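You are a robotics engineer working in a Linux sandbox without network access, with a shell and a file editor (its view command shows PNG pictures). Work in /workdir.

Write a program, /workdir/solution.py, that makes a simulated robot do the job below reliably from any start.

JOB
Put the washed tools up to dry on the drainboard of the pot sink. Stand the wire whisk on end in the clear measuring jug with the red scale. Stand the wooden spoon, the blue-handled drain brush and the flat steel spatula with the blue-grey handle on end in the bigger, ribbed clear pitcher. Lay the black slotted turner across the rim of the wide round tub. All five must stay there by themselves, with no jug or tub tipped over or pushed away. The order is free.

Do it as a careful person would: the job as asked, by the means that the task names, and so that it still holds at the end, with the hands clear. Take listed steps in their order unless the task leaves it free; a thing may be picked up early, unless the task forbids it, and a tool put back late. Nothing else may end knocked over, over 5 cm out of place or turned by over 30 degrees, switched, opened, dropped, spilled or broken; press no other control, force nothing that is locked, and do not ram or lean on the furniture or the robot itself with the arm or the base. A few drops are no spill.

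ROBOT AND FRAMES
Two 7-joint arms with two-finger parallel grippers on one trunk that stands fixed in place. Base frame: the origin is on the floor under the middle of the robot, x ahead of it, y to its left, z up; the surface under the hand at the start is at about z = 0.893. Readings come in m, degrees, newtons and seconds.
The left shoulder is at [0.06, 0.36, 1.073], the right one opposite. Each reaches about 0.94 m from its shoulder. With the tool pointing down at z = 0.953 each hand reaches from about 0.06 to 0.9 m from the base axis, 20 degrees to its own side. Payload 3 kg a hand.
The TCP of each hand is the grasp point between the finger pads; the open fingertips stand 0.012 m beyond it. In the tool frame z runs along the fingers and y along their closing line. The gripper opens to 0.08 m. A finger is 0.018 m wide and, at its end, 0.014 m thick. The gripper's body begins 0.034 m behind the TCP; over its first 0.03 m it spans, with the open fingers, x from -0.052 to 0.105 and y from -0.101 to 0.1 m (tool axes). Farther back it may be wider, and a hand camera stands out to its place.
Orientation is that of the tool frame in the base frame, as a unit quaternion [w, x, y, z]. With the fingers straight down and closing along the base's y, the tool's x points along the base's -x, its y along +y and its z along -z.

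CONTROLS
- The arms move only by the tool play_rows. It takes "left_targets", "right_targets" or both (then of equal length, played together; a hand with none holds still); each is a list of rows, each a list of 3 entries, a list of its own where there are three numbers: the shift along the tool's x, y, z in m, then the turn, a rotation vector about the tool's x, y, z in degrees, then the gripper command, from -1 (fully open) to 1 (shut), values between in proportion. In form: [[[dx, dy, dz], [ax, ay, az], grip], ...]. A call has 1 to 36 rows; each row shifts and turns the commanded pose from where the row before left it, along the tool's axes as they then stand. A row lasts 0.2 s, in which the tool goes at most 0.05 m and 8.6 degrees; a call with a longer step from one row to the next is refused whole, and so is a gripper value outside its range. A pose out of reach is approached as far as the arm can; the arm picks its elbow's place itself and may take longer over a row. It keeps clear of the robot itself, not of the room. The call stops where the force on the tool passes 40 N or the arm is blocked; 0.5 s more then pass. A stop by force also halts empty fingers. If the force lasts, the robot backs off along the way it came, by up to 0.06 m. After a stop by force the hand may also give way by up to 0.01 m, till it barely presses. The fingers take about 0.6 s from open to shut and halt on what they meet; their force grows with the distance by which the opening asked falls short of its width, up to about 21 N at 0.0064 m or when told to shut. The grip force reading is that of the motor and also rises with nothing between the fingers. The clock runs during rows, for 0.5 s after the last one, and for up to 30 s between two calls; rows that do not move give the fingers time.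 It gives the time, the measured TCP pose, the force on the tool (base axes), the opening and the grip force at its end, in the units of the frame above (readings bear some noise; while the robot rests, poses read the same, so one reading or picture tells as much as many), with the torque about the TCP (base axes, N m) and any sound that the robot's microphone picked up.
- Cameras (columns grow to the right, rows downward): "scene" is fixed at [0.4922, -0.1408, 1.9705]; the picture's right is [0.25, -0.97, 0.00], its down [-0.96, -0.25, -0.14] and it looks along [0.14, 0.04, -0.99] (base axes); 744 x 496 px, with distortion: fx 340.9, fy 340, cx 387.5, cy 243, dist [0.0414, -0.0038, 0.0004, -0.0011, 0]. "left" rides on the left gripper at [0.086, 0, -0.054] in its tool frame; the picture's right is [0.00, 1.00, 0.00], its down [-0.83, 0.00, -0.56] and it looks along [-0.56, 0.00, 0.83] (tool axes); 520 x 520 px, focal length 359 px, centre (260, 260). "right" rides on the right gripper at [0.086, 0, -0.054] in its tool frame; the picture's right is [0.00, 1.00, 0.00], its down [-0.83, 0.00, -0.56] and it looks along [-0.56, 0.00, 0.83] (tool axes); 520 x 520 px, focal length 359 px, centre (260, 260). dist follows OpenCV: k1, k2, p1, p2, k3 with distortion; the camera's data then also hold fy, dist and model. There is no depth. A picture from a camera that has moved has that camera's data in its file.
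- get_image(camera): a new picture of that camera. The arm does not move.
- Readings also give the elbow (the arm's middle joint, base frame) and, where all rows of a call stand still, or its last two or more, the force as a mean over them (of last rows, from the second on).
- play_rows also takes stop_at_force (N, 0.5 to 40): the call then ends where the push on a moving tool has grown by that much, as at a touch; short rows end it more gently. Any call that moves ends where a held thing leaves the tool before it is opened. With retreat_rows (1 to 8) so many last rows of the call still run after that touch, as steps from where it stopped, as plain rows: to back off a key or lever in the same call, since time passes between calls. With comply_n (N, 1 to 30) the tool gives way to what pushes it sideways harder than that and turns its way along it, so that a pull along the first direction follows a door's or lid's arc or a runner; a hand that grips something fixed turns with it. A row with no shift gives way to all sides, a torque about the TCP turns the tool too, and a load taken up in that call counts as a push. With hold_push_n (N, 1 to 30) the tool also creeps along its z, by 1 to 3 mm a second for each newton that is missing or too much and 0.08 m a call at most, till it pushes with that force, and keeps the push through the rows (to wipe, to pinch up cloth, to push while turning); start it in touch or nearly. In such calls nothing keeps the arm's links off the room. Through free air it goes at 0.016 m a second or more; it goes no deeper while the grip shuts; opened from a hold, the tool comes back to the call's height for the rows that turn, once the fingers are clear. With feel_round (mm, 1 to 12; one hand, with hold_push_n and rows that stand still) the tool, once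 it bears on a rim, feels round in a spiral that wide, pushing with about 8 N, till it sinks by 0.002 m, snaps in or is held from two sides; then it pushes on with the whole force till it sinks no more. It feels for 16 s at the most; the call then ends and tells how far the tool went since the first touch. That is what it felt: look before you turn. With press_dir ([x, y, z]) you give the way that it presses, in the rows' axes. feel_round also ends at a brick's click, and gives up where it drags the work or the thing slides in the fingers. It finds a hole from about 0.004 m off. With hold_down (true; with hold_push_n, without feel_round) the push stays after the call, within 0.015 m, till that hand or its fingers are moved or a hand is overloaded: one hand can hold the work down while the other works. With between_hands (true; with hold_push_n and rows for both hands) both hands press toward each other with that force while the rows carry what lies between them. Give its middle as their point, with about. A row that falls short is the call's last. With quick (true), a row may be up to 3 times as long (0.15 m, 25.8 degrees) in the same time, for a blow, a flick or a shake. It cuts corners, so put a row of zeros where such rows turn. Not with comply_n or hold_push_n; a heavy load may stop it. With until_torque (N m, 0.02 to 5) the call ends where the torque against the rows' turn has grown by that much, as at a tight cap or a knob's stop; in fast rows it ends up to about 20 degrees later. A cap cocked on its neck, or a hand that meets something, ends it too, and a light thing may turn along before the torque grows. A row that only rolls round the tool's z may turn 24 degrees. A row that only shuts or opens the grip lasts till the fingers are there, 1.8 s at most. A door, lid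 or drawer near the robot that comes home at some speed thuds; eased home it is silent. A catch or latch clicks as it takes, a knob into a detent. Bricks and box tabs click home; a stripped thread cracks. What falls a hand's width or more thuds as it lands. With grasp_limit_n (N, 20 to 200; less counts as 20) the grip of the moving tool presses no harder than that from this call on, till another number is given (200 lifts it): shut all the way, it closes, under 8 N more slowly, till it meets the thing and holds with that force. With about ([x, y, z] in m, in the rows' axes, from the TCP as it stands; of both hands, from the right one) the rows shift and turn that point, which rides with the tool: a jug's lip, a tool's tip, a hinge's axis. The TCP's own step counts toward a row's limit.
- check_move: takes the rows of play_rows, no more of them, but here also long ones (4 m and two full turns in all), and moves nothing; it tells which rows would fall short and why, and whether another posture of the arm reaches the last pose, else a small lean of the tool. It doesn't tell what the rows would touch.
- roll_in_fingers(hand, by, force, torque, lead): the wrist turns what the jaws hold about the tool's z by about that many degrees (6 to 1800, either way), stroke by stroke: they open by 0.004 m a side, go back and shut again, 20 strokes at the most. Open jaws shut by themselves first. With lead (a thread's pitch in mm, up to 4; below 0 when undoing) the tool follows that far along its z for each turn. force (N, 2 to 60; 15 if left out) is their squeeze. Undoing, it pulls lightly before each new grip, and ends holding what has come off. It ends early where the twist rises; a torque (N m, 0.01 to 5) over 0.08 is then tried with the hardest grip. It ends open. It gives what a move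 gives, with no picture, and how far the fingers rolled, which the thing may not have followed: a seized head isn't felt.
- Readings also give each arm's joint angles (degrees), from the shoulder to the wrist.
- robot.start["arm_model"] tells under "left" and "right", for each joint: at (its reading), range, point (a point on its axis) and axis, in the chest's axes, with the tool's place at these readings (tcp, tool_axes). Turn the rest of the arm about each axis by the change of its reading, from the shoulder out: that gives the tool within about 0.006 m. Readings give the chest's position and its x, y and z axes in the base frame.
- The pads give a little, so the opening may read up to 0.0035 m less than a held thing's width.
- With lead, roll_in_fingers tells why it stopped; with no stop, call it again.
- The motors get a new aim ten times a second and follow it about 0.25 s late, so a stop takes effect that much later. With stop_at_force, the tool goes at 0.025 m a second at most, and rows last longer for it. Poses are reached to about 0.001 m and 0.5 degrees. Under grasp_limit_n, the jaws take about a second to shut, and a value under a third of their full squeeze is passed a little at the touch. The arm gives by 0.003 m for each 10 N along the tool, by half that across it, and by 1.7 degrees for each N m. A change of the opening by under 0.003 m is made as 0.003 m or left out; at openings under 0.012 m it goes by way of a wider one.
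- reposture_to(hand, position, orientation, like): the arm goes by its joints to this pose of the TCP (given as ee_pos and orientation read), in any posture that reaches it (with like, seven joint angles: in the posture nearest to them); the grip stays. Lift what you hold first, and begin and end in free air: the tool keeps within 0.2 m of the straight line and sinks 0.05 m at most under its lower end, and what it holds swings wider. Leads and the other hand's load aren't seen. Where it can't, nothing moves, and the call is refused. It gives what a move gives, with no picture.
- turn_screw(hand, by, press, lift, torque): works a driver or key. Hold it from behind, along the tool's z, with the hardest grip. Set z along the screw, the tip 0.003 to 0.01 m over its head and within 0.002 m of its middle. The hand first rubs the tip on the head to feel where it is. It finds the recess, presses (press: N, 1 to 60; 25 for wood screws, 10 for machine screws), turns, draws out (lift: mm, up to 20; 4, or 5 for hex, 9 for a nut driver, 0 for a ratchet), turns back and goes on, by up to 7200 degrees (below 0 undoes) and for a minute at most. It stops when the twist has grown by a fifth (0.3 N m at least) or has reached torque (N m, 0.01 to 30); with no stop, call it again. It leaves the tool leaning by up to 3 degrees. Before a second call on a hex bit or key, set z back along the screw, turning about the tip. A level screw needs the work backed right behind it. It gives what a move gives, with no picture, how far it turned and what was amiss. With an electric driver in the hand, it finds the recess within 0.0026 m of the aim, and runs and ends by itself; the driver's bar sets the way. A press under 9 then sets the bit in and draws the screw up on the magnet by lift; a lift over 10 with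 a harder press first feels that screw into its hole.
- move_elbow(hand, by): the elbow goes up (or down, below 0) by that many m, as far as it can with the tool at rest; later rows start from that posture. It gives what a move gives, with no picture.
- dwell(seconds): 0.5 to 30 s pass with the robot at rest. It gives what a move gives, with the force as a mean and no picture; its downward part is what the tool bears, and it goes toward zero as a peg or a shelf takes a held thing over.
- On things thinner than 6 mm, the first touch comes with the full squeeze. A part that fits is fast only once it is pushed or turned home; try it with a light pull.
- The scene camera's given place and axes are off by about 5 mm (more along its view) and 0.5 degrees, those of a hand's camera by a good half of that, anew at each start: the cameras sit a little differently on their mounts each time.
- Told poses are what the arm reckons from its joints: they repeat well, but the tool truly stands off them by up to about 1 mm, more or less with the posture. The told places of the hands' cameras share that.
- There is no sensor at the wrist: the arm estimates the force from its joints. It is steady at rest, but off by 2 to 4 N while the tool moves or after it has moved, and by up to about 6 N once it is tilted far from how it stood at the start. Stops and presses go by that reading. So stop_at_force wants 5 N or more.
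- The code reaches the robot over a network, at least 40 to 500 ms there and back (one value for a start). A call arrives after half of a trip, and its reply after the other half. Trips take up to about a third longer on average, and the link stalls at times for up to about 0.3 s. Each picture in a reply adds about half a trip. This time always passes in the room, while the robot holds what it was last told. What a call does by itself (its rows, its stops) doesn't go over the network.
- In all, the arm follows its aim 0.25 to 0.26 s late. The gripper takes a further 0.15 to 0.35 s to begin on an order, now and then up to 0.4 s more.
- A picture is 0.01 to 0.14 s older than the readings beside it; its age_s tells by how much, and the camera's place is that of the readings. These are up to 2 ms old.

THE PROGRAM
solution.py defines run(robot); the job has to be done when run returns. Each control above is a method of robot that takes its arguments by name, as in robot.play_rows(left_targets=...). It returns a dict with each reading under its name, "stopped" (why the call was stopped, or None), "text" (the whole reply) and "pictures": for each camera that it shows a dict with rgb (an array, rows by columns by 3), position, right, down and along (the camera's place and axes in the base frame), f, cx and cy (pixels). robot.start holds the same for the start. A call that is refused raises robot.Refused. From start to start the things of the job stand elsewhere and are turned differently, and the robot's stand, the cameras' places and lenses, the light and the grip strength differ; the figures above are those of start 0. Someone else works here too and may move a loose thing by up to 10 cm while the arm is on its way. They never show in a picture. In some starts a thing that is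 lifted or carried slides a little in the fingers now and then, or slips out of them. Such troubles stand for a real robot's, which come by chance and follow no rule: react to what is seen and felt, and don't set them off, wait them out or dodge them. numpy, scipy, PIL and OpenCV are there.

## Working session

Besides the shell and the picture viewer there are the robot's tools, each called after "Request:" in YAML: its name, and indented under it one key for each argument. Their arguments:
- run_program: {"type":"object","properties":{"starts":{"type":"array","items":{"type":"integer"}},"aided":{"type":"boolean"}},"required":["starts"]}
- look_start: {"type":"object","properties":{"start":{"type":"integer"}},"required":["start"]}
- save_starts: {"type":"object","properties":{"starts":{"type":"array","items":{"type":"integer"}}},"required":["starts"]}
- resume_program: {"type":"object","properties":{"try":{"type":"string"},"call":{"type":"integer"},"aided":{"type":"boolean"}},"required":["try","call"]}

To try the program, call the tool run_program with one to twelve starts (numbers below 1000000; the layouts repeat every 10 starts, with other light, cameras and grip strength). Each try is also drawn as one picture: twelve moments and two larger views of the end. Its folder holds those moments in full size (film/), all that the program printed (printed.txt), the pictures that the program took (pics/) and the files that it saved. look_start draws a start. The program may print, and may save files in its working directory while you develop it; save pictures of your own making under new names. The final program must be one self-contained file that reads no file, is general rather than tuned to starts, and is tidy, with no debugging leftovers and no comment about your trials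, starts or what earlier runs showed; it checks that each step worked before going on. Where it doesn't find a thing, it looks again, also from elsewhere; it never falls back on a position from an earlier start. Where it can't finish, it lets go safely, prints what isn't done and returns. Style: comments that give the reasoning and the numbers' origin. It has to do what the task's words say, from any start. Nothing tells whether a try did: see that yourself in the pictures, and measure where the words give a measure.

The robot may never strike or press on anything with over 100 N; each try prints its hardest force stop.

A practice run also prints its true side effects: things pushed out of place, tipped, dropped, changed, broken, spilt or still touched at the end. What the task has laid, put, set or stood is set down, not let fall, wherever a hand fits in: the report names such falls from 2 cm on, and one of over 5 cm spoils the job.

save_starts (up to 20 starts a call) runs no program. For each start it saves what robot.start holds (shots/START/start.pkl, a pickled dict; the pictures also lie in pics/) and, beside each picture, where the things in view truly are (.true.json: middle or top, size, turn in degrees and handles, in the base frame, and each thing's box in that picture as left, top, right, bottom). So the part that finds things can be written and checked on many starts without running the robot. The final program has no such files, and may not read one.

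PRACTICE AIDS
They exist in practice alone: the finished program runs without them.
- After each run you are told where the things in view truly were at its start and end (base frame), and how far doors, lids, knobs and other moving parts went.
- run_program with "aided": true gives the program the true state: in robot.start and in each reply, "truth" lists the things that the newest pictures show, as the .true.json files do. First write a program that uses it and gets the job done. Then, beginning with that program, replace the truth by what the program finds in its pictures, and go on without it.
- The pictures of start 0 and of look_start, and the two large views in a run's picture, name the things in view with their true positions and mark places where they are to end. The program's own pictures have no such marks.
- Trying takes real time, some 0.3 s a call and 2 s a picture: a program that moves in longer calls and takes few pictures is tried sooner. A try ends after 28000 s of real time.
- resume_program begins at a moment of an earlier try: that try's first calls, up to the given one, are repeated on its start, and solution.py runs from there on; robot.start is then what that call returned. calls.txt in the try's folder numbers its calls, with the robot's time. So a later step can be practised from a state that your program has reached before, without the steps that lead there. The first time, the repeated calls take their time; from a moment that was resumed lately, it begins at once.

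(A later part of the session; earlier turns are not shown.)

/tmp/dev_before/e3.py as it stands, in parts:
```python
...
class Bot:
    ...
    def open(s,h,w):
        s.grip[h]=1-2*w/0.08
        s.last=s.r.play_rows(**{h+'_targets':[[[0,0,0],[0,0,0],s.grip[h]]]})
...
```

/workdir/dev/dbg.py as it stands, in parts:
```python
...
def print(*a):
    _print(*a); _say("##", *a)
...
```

View /tmp/ends.png

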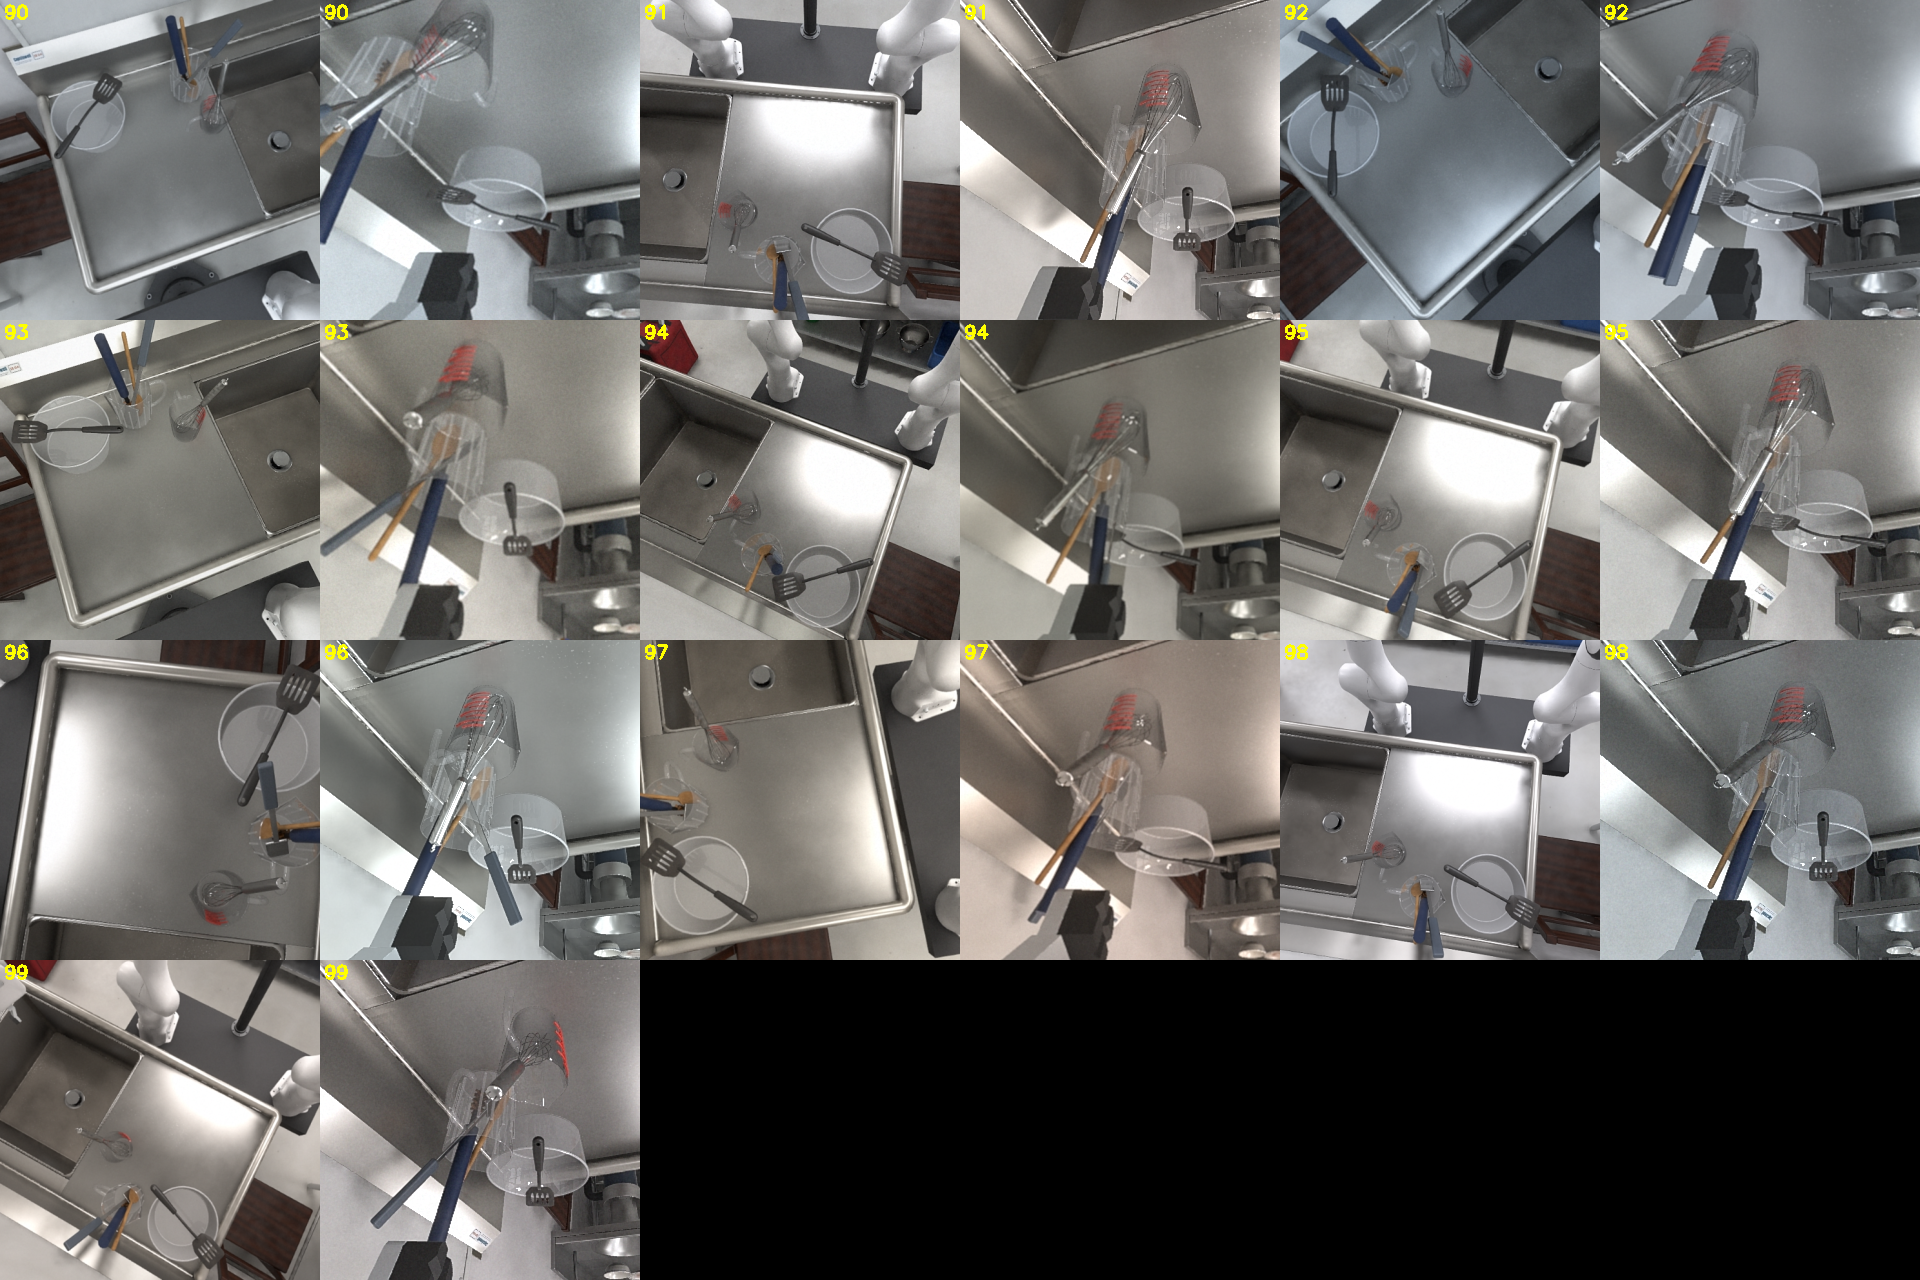

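View /workdir/runs/016_start94/film.png

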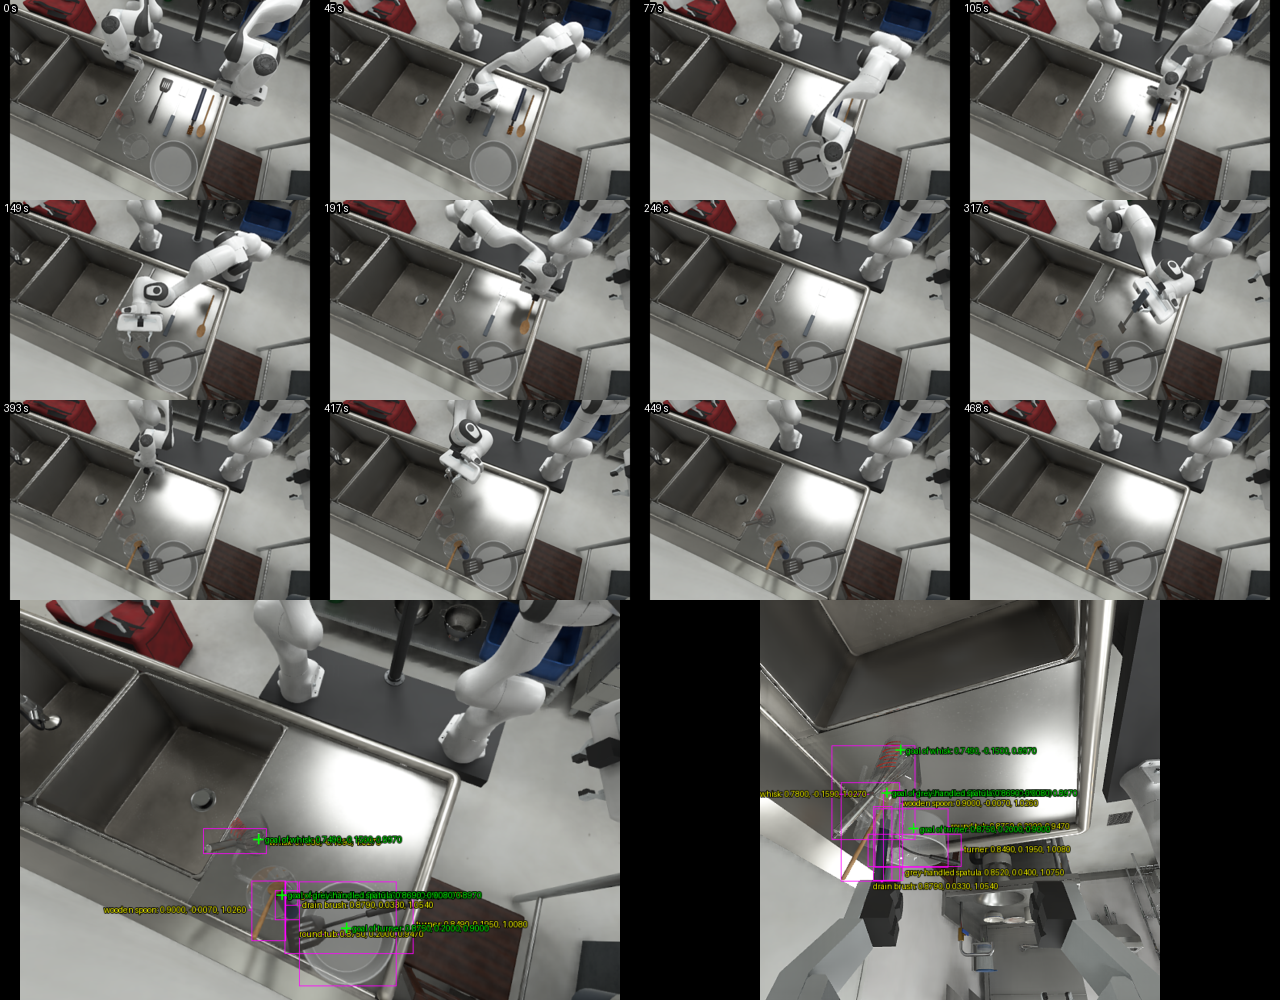

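```bash
cd /workdir; ls runs/016_start94/pics/*.png | tail -18 | xargs -n1 basename | tr '\n' ' '; python3 - <<'E'
import glob,cv2,numpy as np
fs=sorted(glob.glob('/workdir/runs/016_start94/pics/*.png'))[-9:]
ims=[cv2.imread(f) for f in fs if 'scene' not in f][:4]
cv2.imwrite('/tmp/m.png',np.vstack([np.hstack([cv2.resize(i,None,fx=1.6,fy=1.6) for i in ims[k:k+2]]) for k in (0,2)]))
E
cut -c1-130 /tmp/rand1.txt | awk '{n=0; for(i=1;i<=NF;i++) if($i+0>=20 && $i !~ /s$/ && i>3) n=1; if(n) print}'
```

```text
253_scene.png 254_left.png 255_right.png 263_scene.png 264_left.png 265_right.png 269_scene.png 270_left.png 271_right.png 283_scene.png 284_left.png 285_right.png 288_scene.png 289_left.png 290_right.png 293_scene.png 294_left.png 295_right.png 9 [0.05 0.05] turn-l 1 | brus-l 2 | spoo-r 7 | spat-l 3 | whis-l 22 39s
18 [0.1 0. ] turn-l 3 | brus-r 7 | spoo-r 9 | spat-r 24 | whis-r 3 67s
```

View /tmp/m.png

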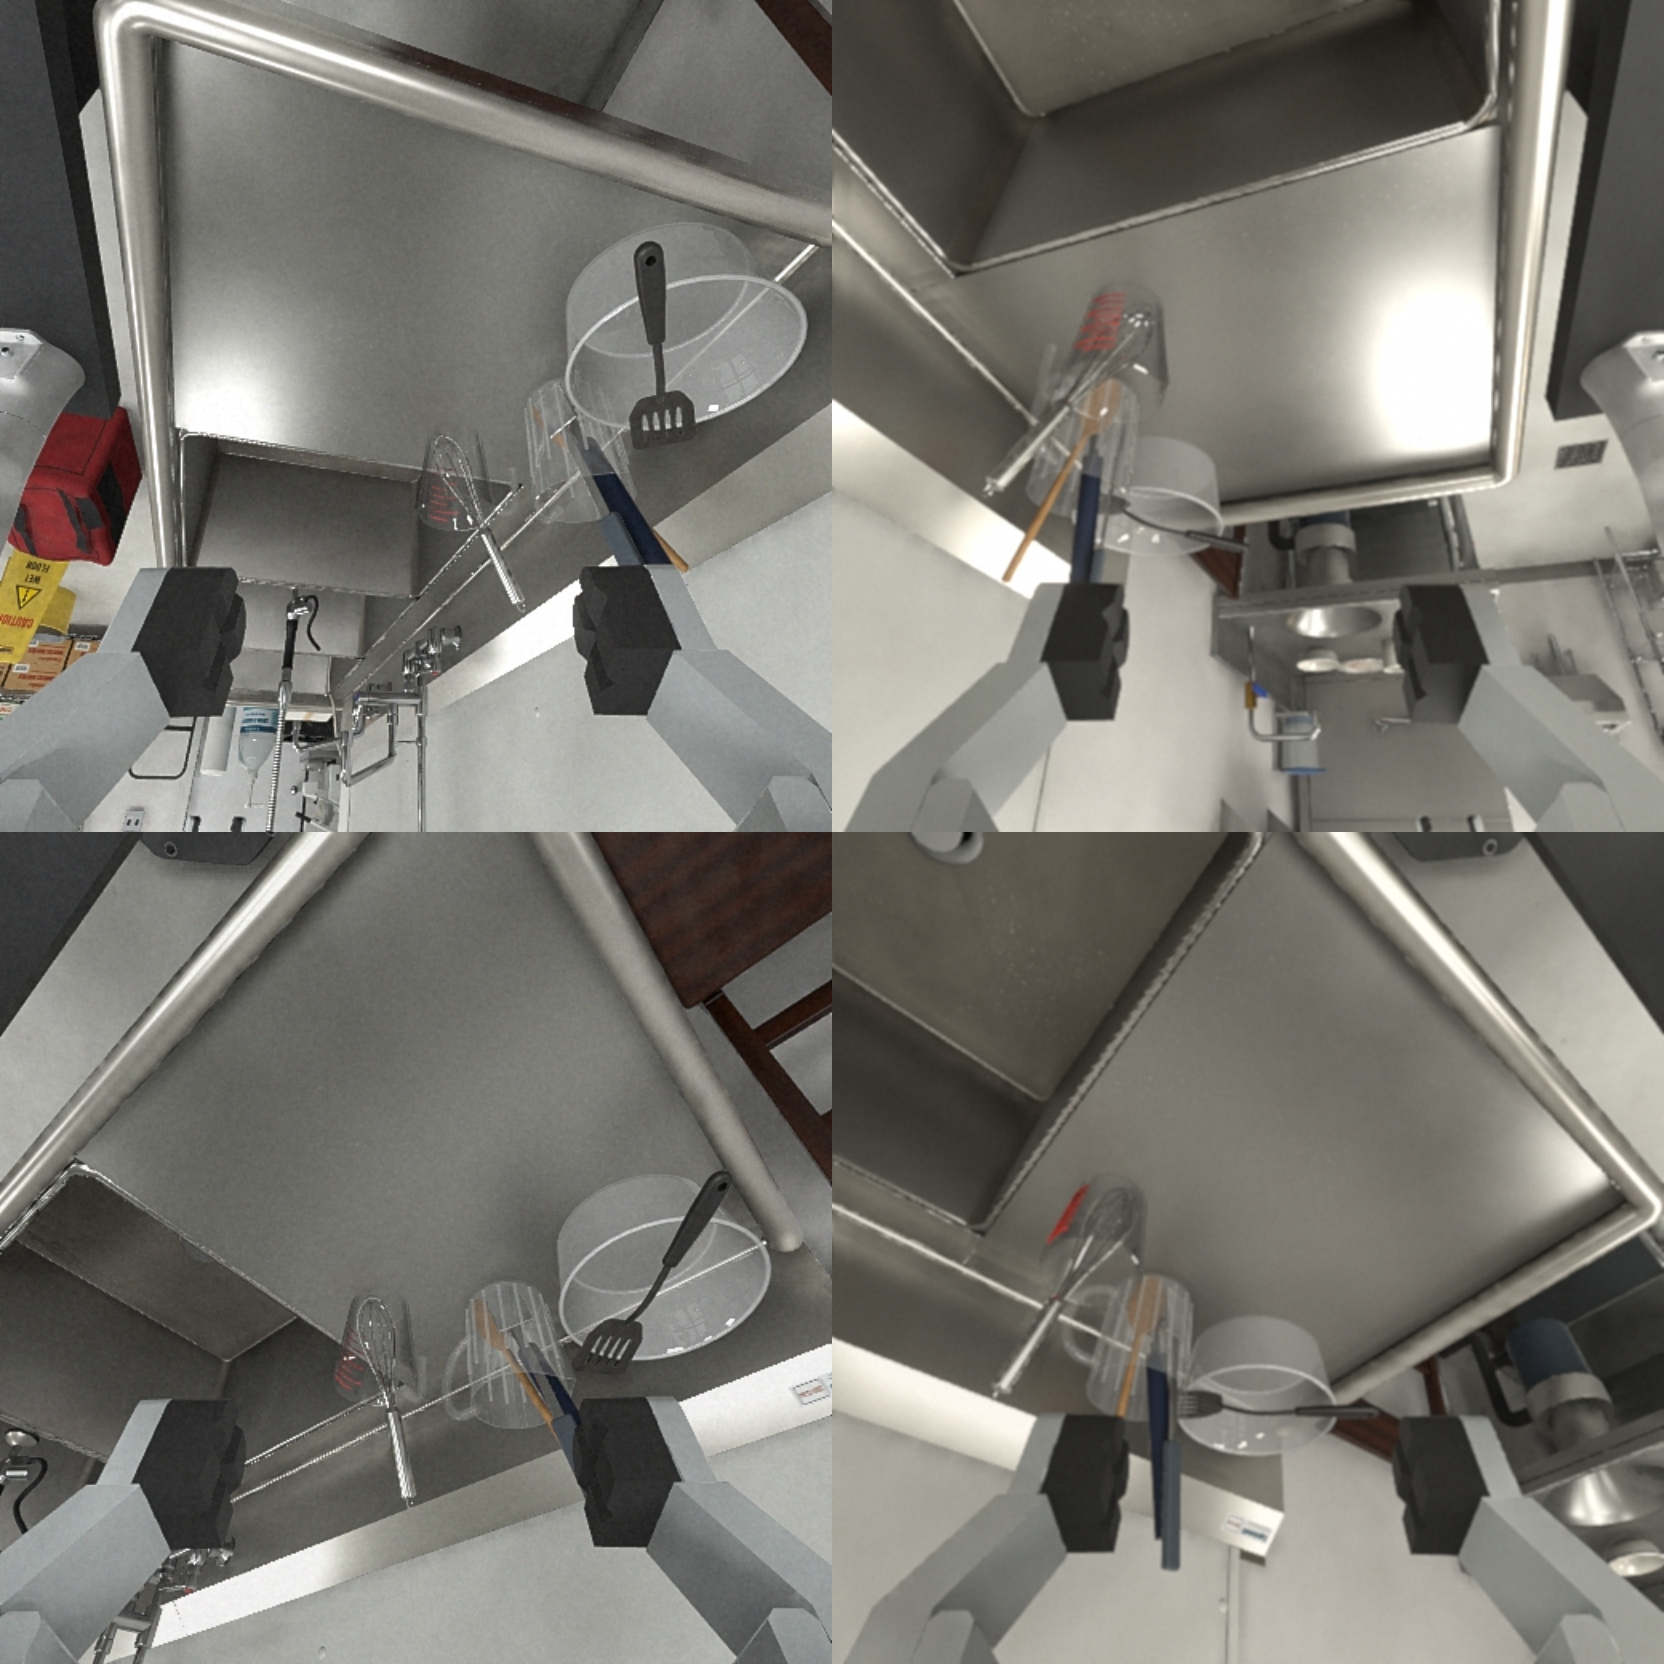

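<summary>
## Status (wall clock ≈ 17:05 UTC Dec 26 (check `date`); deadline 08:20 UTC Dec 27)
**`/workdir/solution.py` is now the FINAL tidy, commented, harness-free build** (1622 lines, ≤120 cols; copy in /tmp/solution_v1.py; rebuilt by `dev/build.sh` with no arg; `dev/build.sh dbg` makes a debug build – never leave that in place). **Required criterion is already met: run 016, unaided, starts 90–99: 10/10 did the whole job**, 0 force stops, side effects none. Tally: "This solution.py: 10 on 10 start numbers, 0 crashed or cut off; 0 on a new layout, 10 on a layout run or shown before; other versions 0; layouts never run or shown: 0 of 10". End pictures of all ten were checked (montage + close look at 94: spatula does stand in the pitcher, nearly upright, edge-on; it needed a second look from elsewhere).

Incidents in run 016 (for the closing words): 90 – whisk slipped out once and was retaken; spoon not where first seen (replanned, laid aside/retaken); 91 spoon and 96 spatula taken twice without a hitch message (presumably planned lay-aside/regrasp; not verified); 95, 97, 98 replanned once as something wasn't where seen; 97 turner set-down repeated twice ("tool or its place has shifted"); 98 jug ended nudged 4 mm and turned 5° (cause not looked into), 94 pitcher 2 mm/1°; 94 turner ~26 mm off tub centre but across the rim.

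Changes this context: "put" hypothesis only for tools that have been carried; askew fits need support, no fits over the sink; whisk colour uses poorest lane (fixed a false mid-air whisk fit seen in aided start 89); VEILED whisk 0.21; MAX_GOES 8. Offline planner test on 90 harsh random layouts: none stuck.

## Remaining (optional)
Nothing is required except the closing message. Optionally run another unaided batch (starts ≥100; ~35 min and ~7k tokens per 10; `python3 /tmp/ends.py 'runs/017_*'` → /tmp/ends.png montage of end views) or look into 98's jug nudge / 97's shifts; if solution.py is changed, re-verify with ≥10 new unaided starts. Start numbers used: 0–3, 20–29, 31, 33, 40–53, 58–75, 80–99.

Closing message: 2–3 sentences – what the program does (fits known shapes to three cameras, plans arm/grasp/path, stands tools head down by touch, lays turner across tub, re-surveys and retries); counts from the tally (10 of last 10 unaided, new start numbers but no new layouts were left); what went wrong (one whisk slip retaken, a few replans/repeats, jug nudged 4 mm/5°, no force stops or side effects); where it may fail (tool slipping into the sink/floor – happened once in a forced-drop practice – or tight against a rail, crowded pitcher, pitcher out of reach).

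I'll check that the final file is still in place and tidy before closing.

```bash
cd /workdir; cmp solution.py /tmp/solution_v1.py && echo same; wc -l solution.py; python3 -c "import ast;ast.parse(open('solution.py').read());print('parses')"; grep -nEi "open\(|pickle|truth|\.json|np\.load|imwrite|start [0-9]|trial|earlier run|debug|TODO" solution.py; ls runs | tail -15
```

```text
same
1622 solution.py
parses
015_start85
015_start86
015_start87
015_start88
015_start89
016_start90
016_start91
016_start92
016_start93
016_start94
016_start95
016_start96
016_start97
016_start98
016_start99
```

```bash
cd /workdir; sed -n 1,330p solution.py
```

```text
"""Put five washed tools up to dry: whisk in the jug; spoon, brush and spatula in the pitcher; turner across the tub.

The cameras give no depth, but the shapes are known and everything rests on the drainboard, so each thing is found by
fitting its shape to the pictures of all three cameras at once. For each tool the program then
  1. chooses arm, grasp and way together, so that the tool can also be set down without touching anything else;
  2. looks again from just above the handle, grasps it from above and checks the opening;
  3. measures how it sits in the fingers, lowers it until it touches, leans it on the rim and only then lets go;
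  4. draws back and finds everything anew. Whatever is not in its place yet, or no longer, is taken next.

Lengths are in m and angles in degrees unless noted. A pose is (position, rotation matrix) in the base frame.
"""
import copy
import itertools
from types import SimpleNamespace as Record

import cv2
import numpy as np
from scipy.spatial.transform import Rotation as Rot


# ======================================================================================================================
# Geometry
# ======================================================================================================================

X, Y, Z = np.eye(3)
DOWN = np.diag([-1.0, 1.0, -1.0])   # the hand's axes with the fingers straight down, closing along the base's y


def unit(v):
    v = np.asarray(v, float)
    return v / np.maximum(np.linalg.norm(v, axis=-1, keepdims=True), 1e-12)


def rot(axis, degrees):
    return Rot.from_rotvec(unit(axis) * np.radians(degrees)).as_matrix()


def bearing(degrees):
    """The level unit vector with this azimuth."""
    a = np.radians(degrees)
    return np.stack([np.cos(a), np.sin(a), np.zeros_like(a)], -1)


def azimuth(v):
    return float(np.degrees(np.arctan2(v[1], v[0])))


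def wrap(degrees):
    return (degrees + 180.0) % 360.0 - 180.0


def ramp(x, low, high):
    return np.clip((x - low) / (high - low), 0, 1)


def carry_over(a, b):
    """The smallest rotation that takes unit vector a to b."""
    return rot(np.cross(a, b), np.degrees(np.arccos(np.clip(a @ b, -1, 1))))


def segment_gap(pts, a, b):
    """Each point's distance from the segment between a and b."""
    d = b - a
    t = np.clip((pts - a) @ d / (d @ d), 0, 1)
    return np.linalg.norm(pts - a - t[..., None] * d, axis=-1)


def grid(*ranges):
    return np.stack(np.meshgrid(*ranges, indexing="ij"), -1).reshape(-1, len(ranges))


def disc(radius, step):
    spots = grid(*[step * np.arange(-(radius // step), radius // step + 1)] * 2)
    return spots[np.hypot(*spots.T) <= radius]


def ring(radius, z, degrees):
    return np.asarray(radius)[..., None] * bearing(degrees) + np.asarray(z)[..., None] * Z


def at_height(xy, z):
    return np.concatenate([xy, np.broadcast_to(z, np.shape(xy)[:-1])[..., None]], -1)


def shifted(pose, by):
    return pose[0] + by, pose[1]


def in_world(poses, pts):
    """Points that are given in a pose's own frame, in the base frame; for one pose or a batch."""
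    p, R = poses
    return p[..., None, :] + np.einsum("...ij,kj->...ki", R, pts)


def in_hand(hand, pose):
    return hand[1].T @ (pose[0] - hand[0]), hand[1].T @ pose[1]


def out_of_hand(hand, held):
    return hand[0] + hand[1] @ held[0], hand[1] @ held[1]


def apart(a, b):
    """The distance and the angle between two poses."""
    return np.linalg.norm(b[0] - a[0]), np.degrees(Rot.from_matrix(a[1].T @ b[1]).magnitude())


def between(a, b, n):
    """n poses from a (left out) to b along the straight line and the shortest turn."""
    t = np.arange(1, n + 1)[:, None] / n
    turn = Rot.from_matrix(a[1].T @ b[1]).as_rotvec()
    return list(zip(a[0] + t * (b[0] - a[0]), a[1] @ Rot.from_rotvec(t * turn).as_matrix()))


def chain(start, *legs):
    """The path from the start through the legs, each of them (pose, number of steps)."""
    path = []
    for pose, n in legs:
        path += between(path[-1] if path else start, pose, n)
    return path


def stack(paths):
    return np.array([[p for p, _ in path] for path in paths]), np.array([[R for _, R in path] for path in paths])


# ======================================================================================================================
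# The things. Their sizes are measured off them; where they are is always taken from the pictures.
# ======================================================================================================================

BOARD = 0.893                           # the drainboard's top, as the task gives it
RAIL_HEIGHT, RAIL_RADIUS = 0.927, 0.015  # the rolled rim along its front and its left side
DEPTH, WIDTH = 0.692, 0.612             # from the front rail to the backsplash; from the left rail to the sink
SPLASH_TOP = 1.07                       # above this the backsplash slopes back to the wall, 0.05 behind it
UPRIGHT = -0.7                          # a tool is on end if its x points down by this much: within 45 degrees


class Tool:
    """A tool's shape in its own frame: x runs from the handle's end to the head's, y across its flat side.

    profile: rows of x, half width and half thickness, in mm.
    bulge:   how far before its axis a close camera sees its edge, in half thicknesses; the squarer, the more.
    rest:    as it lies on the board, the height of its middle (mm) and the slope of its x (mm per m).
    grip:    places on x (mm) for the fingers, the best first: on the handle, near the weight so that it does not
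             swivel, yet so far from the head that the hand stays above the vessel's rim.
    """

    def __init__(self, name, profile, bulge, rest, grip):
        self.name, self.bulge = name, bulge
        self.profile, self.rest, self.grip = (np.array(mm, float) / 1000 for mm in (profile, rest, grip))
        self.half = self.profile[-1, 0]
        self.s = np.linspace(-self.half, self.half, 31)
        w, t = self.section(self.s)
        a = np.linspace(0, 2 * np.pi, 8, endpoint=False)
        rings = np.stack([self.s[:, None] + 0 * a, w[:, None] * np.cos(a), t[:, None] * np.sin(a)], -1)
        self.skin = rings.reshape(-1, 3)            # points on its surface, about 0.01 apart along it
        self.head = rings[15 + np.argmax(w[15:])]   # the widest ring of them
        self.outline = self.traced(0.018)

    def traced(self, step):
        """The profile from the middle of one end to that of the other, cut into pieces no longer than the step."""
        corners = np.vstack([(-self.half, 0, 0), self.profile, (self.half, 0, 0)])
        return np.vstack([corners[0]] + [np.linspace(a, b, 1 + int(np.ceil(np.linalg.norm(b - a) / step)))[1:]
                                         for a, b in zip(corners, corners[1:])])

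    def section(self, s):
        """Half width and half thickness at x = s."""
        return [np.interp(s, self.profile[:, 0], self.profile[:, k]) for k in (1, 2)]

    def lying(self, xy, yaw, rise):
        """Poses for rows of places, yaws and heights of the two ends over the board."""
        slope = np.clip(self.rest[1] + (rise[:, 1] - rise[:, 0]) / (2 * self.half), -0.9, 0.9)
        A = Rot.from_euler("ZY", np.column_stack([np.radians(yaw), -np.arcsin(slope)])).as_matrix()
        return at_height(xy, BOARD + self.rest[0] + rise.mean(1)), A

    def balls(self, pose):
        """Rows of x, y, z and radius that cover the tool at this pose."""
        s = np.linspace(-self.half, self.half, 61)[1:-1]
        radii = np.minimum(self.section(s)[0], self.half - abs(s) + 0.01)
        return np.column_stack([pose[0] + s[:, None] * pose[1][:, 0], radii])


TOOLS = {tool.name: tool for tool in (
    Tool("whisk", bulge=0.15, rest=(20, 72), grip=(-70, -85, -100, -55, -35), profile=[
        (-144, 2, 5), (-131, 2, 5), (-130, 6, 6), (-126, 10.2, 10.2), (-19, 10.2, 10.2), (-18, 6, 6), (20, 11, 11),
        (60, 22, 22), (95, 27, 27), (120, 24, 24), (137, 14, 14), (144, 3, 3)]),
    Tool("spoon", bulge=0.4, rest=(7, 15), grip=(-92, -105, -120, -30, 20), profile=[
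        (-150, 3, 3), (-146, 5.7, 5.7), (-140, 6.3, 6.3), (-80, 6.2, 6.2), (-10, 5.6, 5.6), (64, 5.1, 5), (75, 15, 5),
        (90, 22, 6), (107, 24, 6), (125, 22, 6), (140, 15, 5), (150, 4, 3)]),
    Tool("brush", bulge=0.3, rest=(15, 0), grip=(-80, -95, -115, -35, 15), profile=[
        (-160, 14.5, 14.5), (74, 14.5, 14.5), (75, 6, 6), (109, 6, 6), (110, 14.5, 14.5), (160, 14.5, 14.5)]),
    Tool("spatula", bulge=0.85, rest=(5, -16), grip=(-66, -85, -110, -50, 0), profile=[
        (-177, 12.6, 6), (-38, 12.6, 6), (-37, 5.8, 2), (108, 5.8, 2), (109, 23.5, 2), (177, 23.5, 2)]),
    Tool("turner", bulge=0.4, rest=(10, 0), grip=(-62, -80, -100, -20, 20), profile=[
        (-164, 4, 4), (-158, 11.6, 7), (-130, 12.3, 8), (-112, 11.9, 8), (-70, 9.6, 7), (-47, 8.7, 7), (-46, 4.5, 4),
        (64, 4.4, 4), (65, 18, 2), (92, 35, 2), (155, 38, 2), (163, 30, 2)]))}


class Vessel:
    """A cone with a wall 0.004 thick. Its place is (x, y, the handle's azimuth).

    base and rim are radii, floor is the bottom's thickness, and handle is how far that reaches from the axis.
    """

    def __init__(self, name, base, rim, height, floor, handle):
        self.name, self.base, self.rim, self.height, self.floor, self.handle = name, base, rim, height, floor, handle

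    def gap(self, place, pts):
        """Each point's distance from the wall and from an upright capsule that fills the handle's loop."""
        r = np.hypot(pts[..., 0] - place[0], pts[..., 1] - place[1]) - self.base
        z = pts[..., 2] - BOARD
        dr = self.rim - self.base
        t = np.clip((r * dr + z * self.height) / (dr ** 2 + self.height ** 2), 0, 1)
        wall = np.hypot(r - t * dr, z - t * self.height) - 0.002
        if not self.handle:
            return wall
        a = at_height(place[:2], BOARD) + bearing(place[2]) * (self.handle - 0.028)
        return np.minimum(wall, segment_gap(pts, a + 0.05 * Z, a + (self.height - 0.03) * Z) - 0.028)

    def room(self, place, pts):
        """How far inside the wall the points are."""
        radius = np.interp(pts[..., 2] - BOARD, [0, self.height], [self.base, self.rim]) - 0.002
        return radius - np.hypot(pts[..., 0] - place[0], pts[..., 1] - place[1])


VESSELS = {vessel.name: vessel for vessel in (
    Vessel("tub", base=0.098, rim=0.115, height=0.108, floor=0.007, handle=0),
    Vessel("jug", base=0.040, rim=0.054, height=0.135, floor=0.004, handle=0.107),
    Vessel("pitcher", base=0.052, rim=0.062, height=0.167, floor=0.004, handle=0.128))}
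HOME_OF = {"whisk": "jug", "spoon": "pitcher", "brush": "pitcher", "spatula": "pitcher", "turner": "tub"}


class World:
    """What is known of where things are."""

    def __init__(self):
        self.corner = None      # x, y where the middles of the front and left rails meet
        self.vessels = {}       # name: place
        self.tools = {}         # name: pose
        self.robot = []         # capsules (end, end, radius) round the parts of the robot that stand still

    def without(self, *names):
        rest = copy.copy(self)
        rest.vessels = {n: place for n, place in self.vessels.items() if n not in names}
        rest.tools = {n: pose for n, pose in self.tools.items() if n not in names}
        return rest

    def is_put(self, name):
        """Whether the tool is where the job wants it."""
        if name not in self.tools or HOME_OF[name] not in self.vessels:
            return False
        (c, A), half, vessel = self.tools[name], TOOLS[name].half, VESSELS[HOME_OF[name]]
        place = self.vessels[vessel.name]
        if name == "turner":
            # Level at the rim's height, well over the mouth, and with both ends beyond the rim.
            along, across = (c[:2] - place[:2]) @ A[:2, :2]
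            chord = np.sqrt(max(vessel.rim ** 2 - across ** 2, 0))
            return (abs(A[2, 0]) < 0.1 and c[2] > BOARD + vessel.height - 0.01
                    and abs(across) < 0.07 and abs(along) + chord + 0.008 < half)
        foot = c + half * A[:, 0]
        return A[2, 0] < UPRIGHT and vessel.room(place, foot) > -0.01 and foot[2] < BOARD + vessel.height / 2

    @property
    def put(self):
        return set(filter(self.is_put, self.tools))

    def spots(self, step, margin):
        """A grid over the board. On the sink's side there is no rail, so things may stand out a little there."""
        x, y = self.corner
        return grid(np.arange(x + margin, x + DEPTH - margin, step),
                    np.arange(y - WIDTH + margin - 0.02, y - margin, step))

    def furniture_gap(self, pts):
        """Each point's distance from the rails, the walls under them and the backsplash."""
        corner = at_height(self.corner, RAIL_HEIGHT)
        raised = np.maximum(pts, (-np.inf, -np.inf, RAIL_HEIGHT))
        front, left = (segment_gap(raised, corner, corner + run) for run in (-2 * Y, DEPTH * X))
        back = corner[0] + DEPTH - pts[..., 0] + np.clip(pts[..., 2] - SPLASH_TOP, 0, 0.05)
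        return np.minimum(np.minimum(front, left) - RAIL_RADIUS, back)

    def tool_gap(self, name, pts):
        tool, (c, A) = TOOLS[name], self.tools[name]
        local = (pts - c) @ A
        s = np.clip(local[..., 0], -tool.half, tool.half)
        w, t = tool.section(s)
        side = np.hypot(np.maximum(np.abs(local[..., 1]) - (w - t).clip(0), 0), local[..., 2]) - t
        return np.hypot(np.maximum(side, 0), local[..., 0] - s) + np.minimum(side, 0)

    def gap(self, pts):
        """Each point's distance from the nearest thing, the board's top left aside."""
        gaps = [self.furniture_gap(pts)] + [self.tool_gap(name, pts) for name in self.tools]
        gaps += [VESSELS[name].gap(place, pts) for name, place in self.vessels.items()]
        gaps += [segment_gap(pts, a, b) - radius for a, b, radius in self.robot]
        return np.min(gaps, 0)


# ======================================================================================================================
# The robot's own shape and reach
# ======================================================================================================================

HANDS = ("right", "left")
SHOULDERS = {"left": np.array([0.06, 0.36, 1.073]), "right": np.array([0.06, -0.36, 1.073])}
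REACH = 0.935                           # just under the 0.94 that an arm reaches from its shoulder
CAMERA = np.array([0.086, 0, -0.054])   # a hand camera's place in the tool frame
CAMERA_TILT = 34.2                      # the angle between its view and the fingers

# Balls (x, y, z, radius) in the tool frame that fill the gripper's given outline and what is seen of it farther back.
HAND = np.array(
    [(x, y, -0.051, 0.017) for x in (-0.010, 0.010) for y in np.linspace(-0.085, 0.085, 8)]     # the body's front
    + [(0, y, -0.078, 0.031) for y in np.linspace(-0.072, 0.072, 5)]                            # the body
    + [(-0.040, 0, z, 0.020) for z in (-0.056, -0.076)]                                         # its plug
    + [(0.093, 0, -0.070, 0.022), (0.060, 0, -0.088, 0.016)]                                    # camera and bracket
    + [(0, 0, z, 0.050) for z in (-0.135, -0.18, -0.22, -0.255)]                                # the wrist
    + [(-0.055, y, -0.14, 0.030) for y in (-0.055, 0.055)])                                     # the lug on it


def hand_balls(opening):
    """HAND and the two fingers, which are 0.018 wide, end 0.012 beyond the TCP and thicken toward the body."""
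    finger = ((0.007, 0.003, 0.009), (0.009, -0.010, 0.010), (0.016, -0.025, 0.012))
    return np.vstack([HAND, [(0, side * (opening / 2 + y), z, r) for side in (-1, 1) for y, z, r in finger]])


def other(hand):
    return HANDS[hand == "right"]


def looking(camera, target):
    """The hand's pose with which its camera is at this place and looks at the target."""
    ray = unit(np.subtract(target, camera))
    R = rot(Z, azimuth(ray)) @ rot(Y, CAMERA_TILT - np.degrees(np.arccos(-ray[2]))) @ DOWN
```

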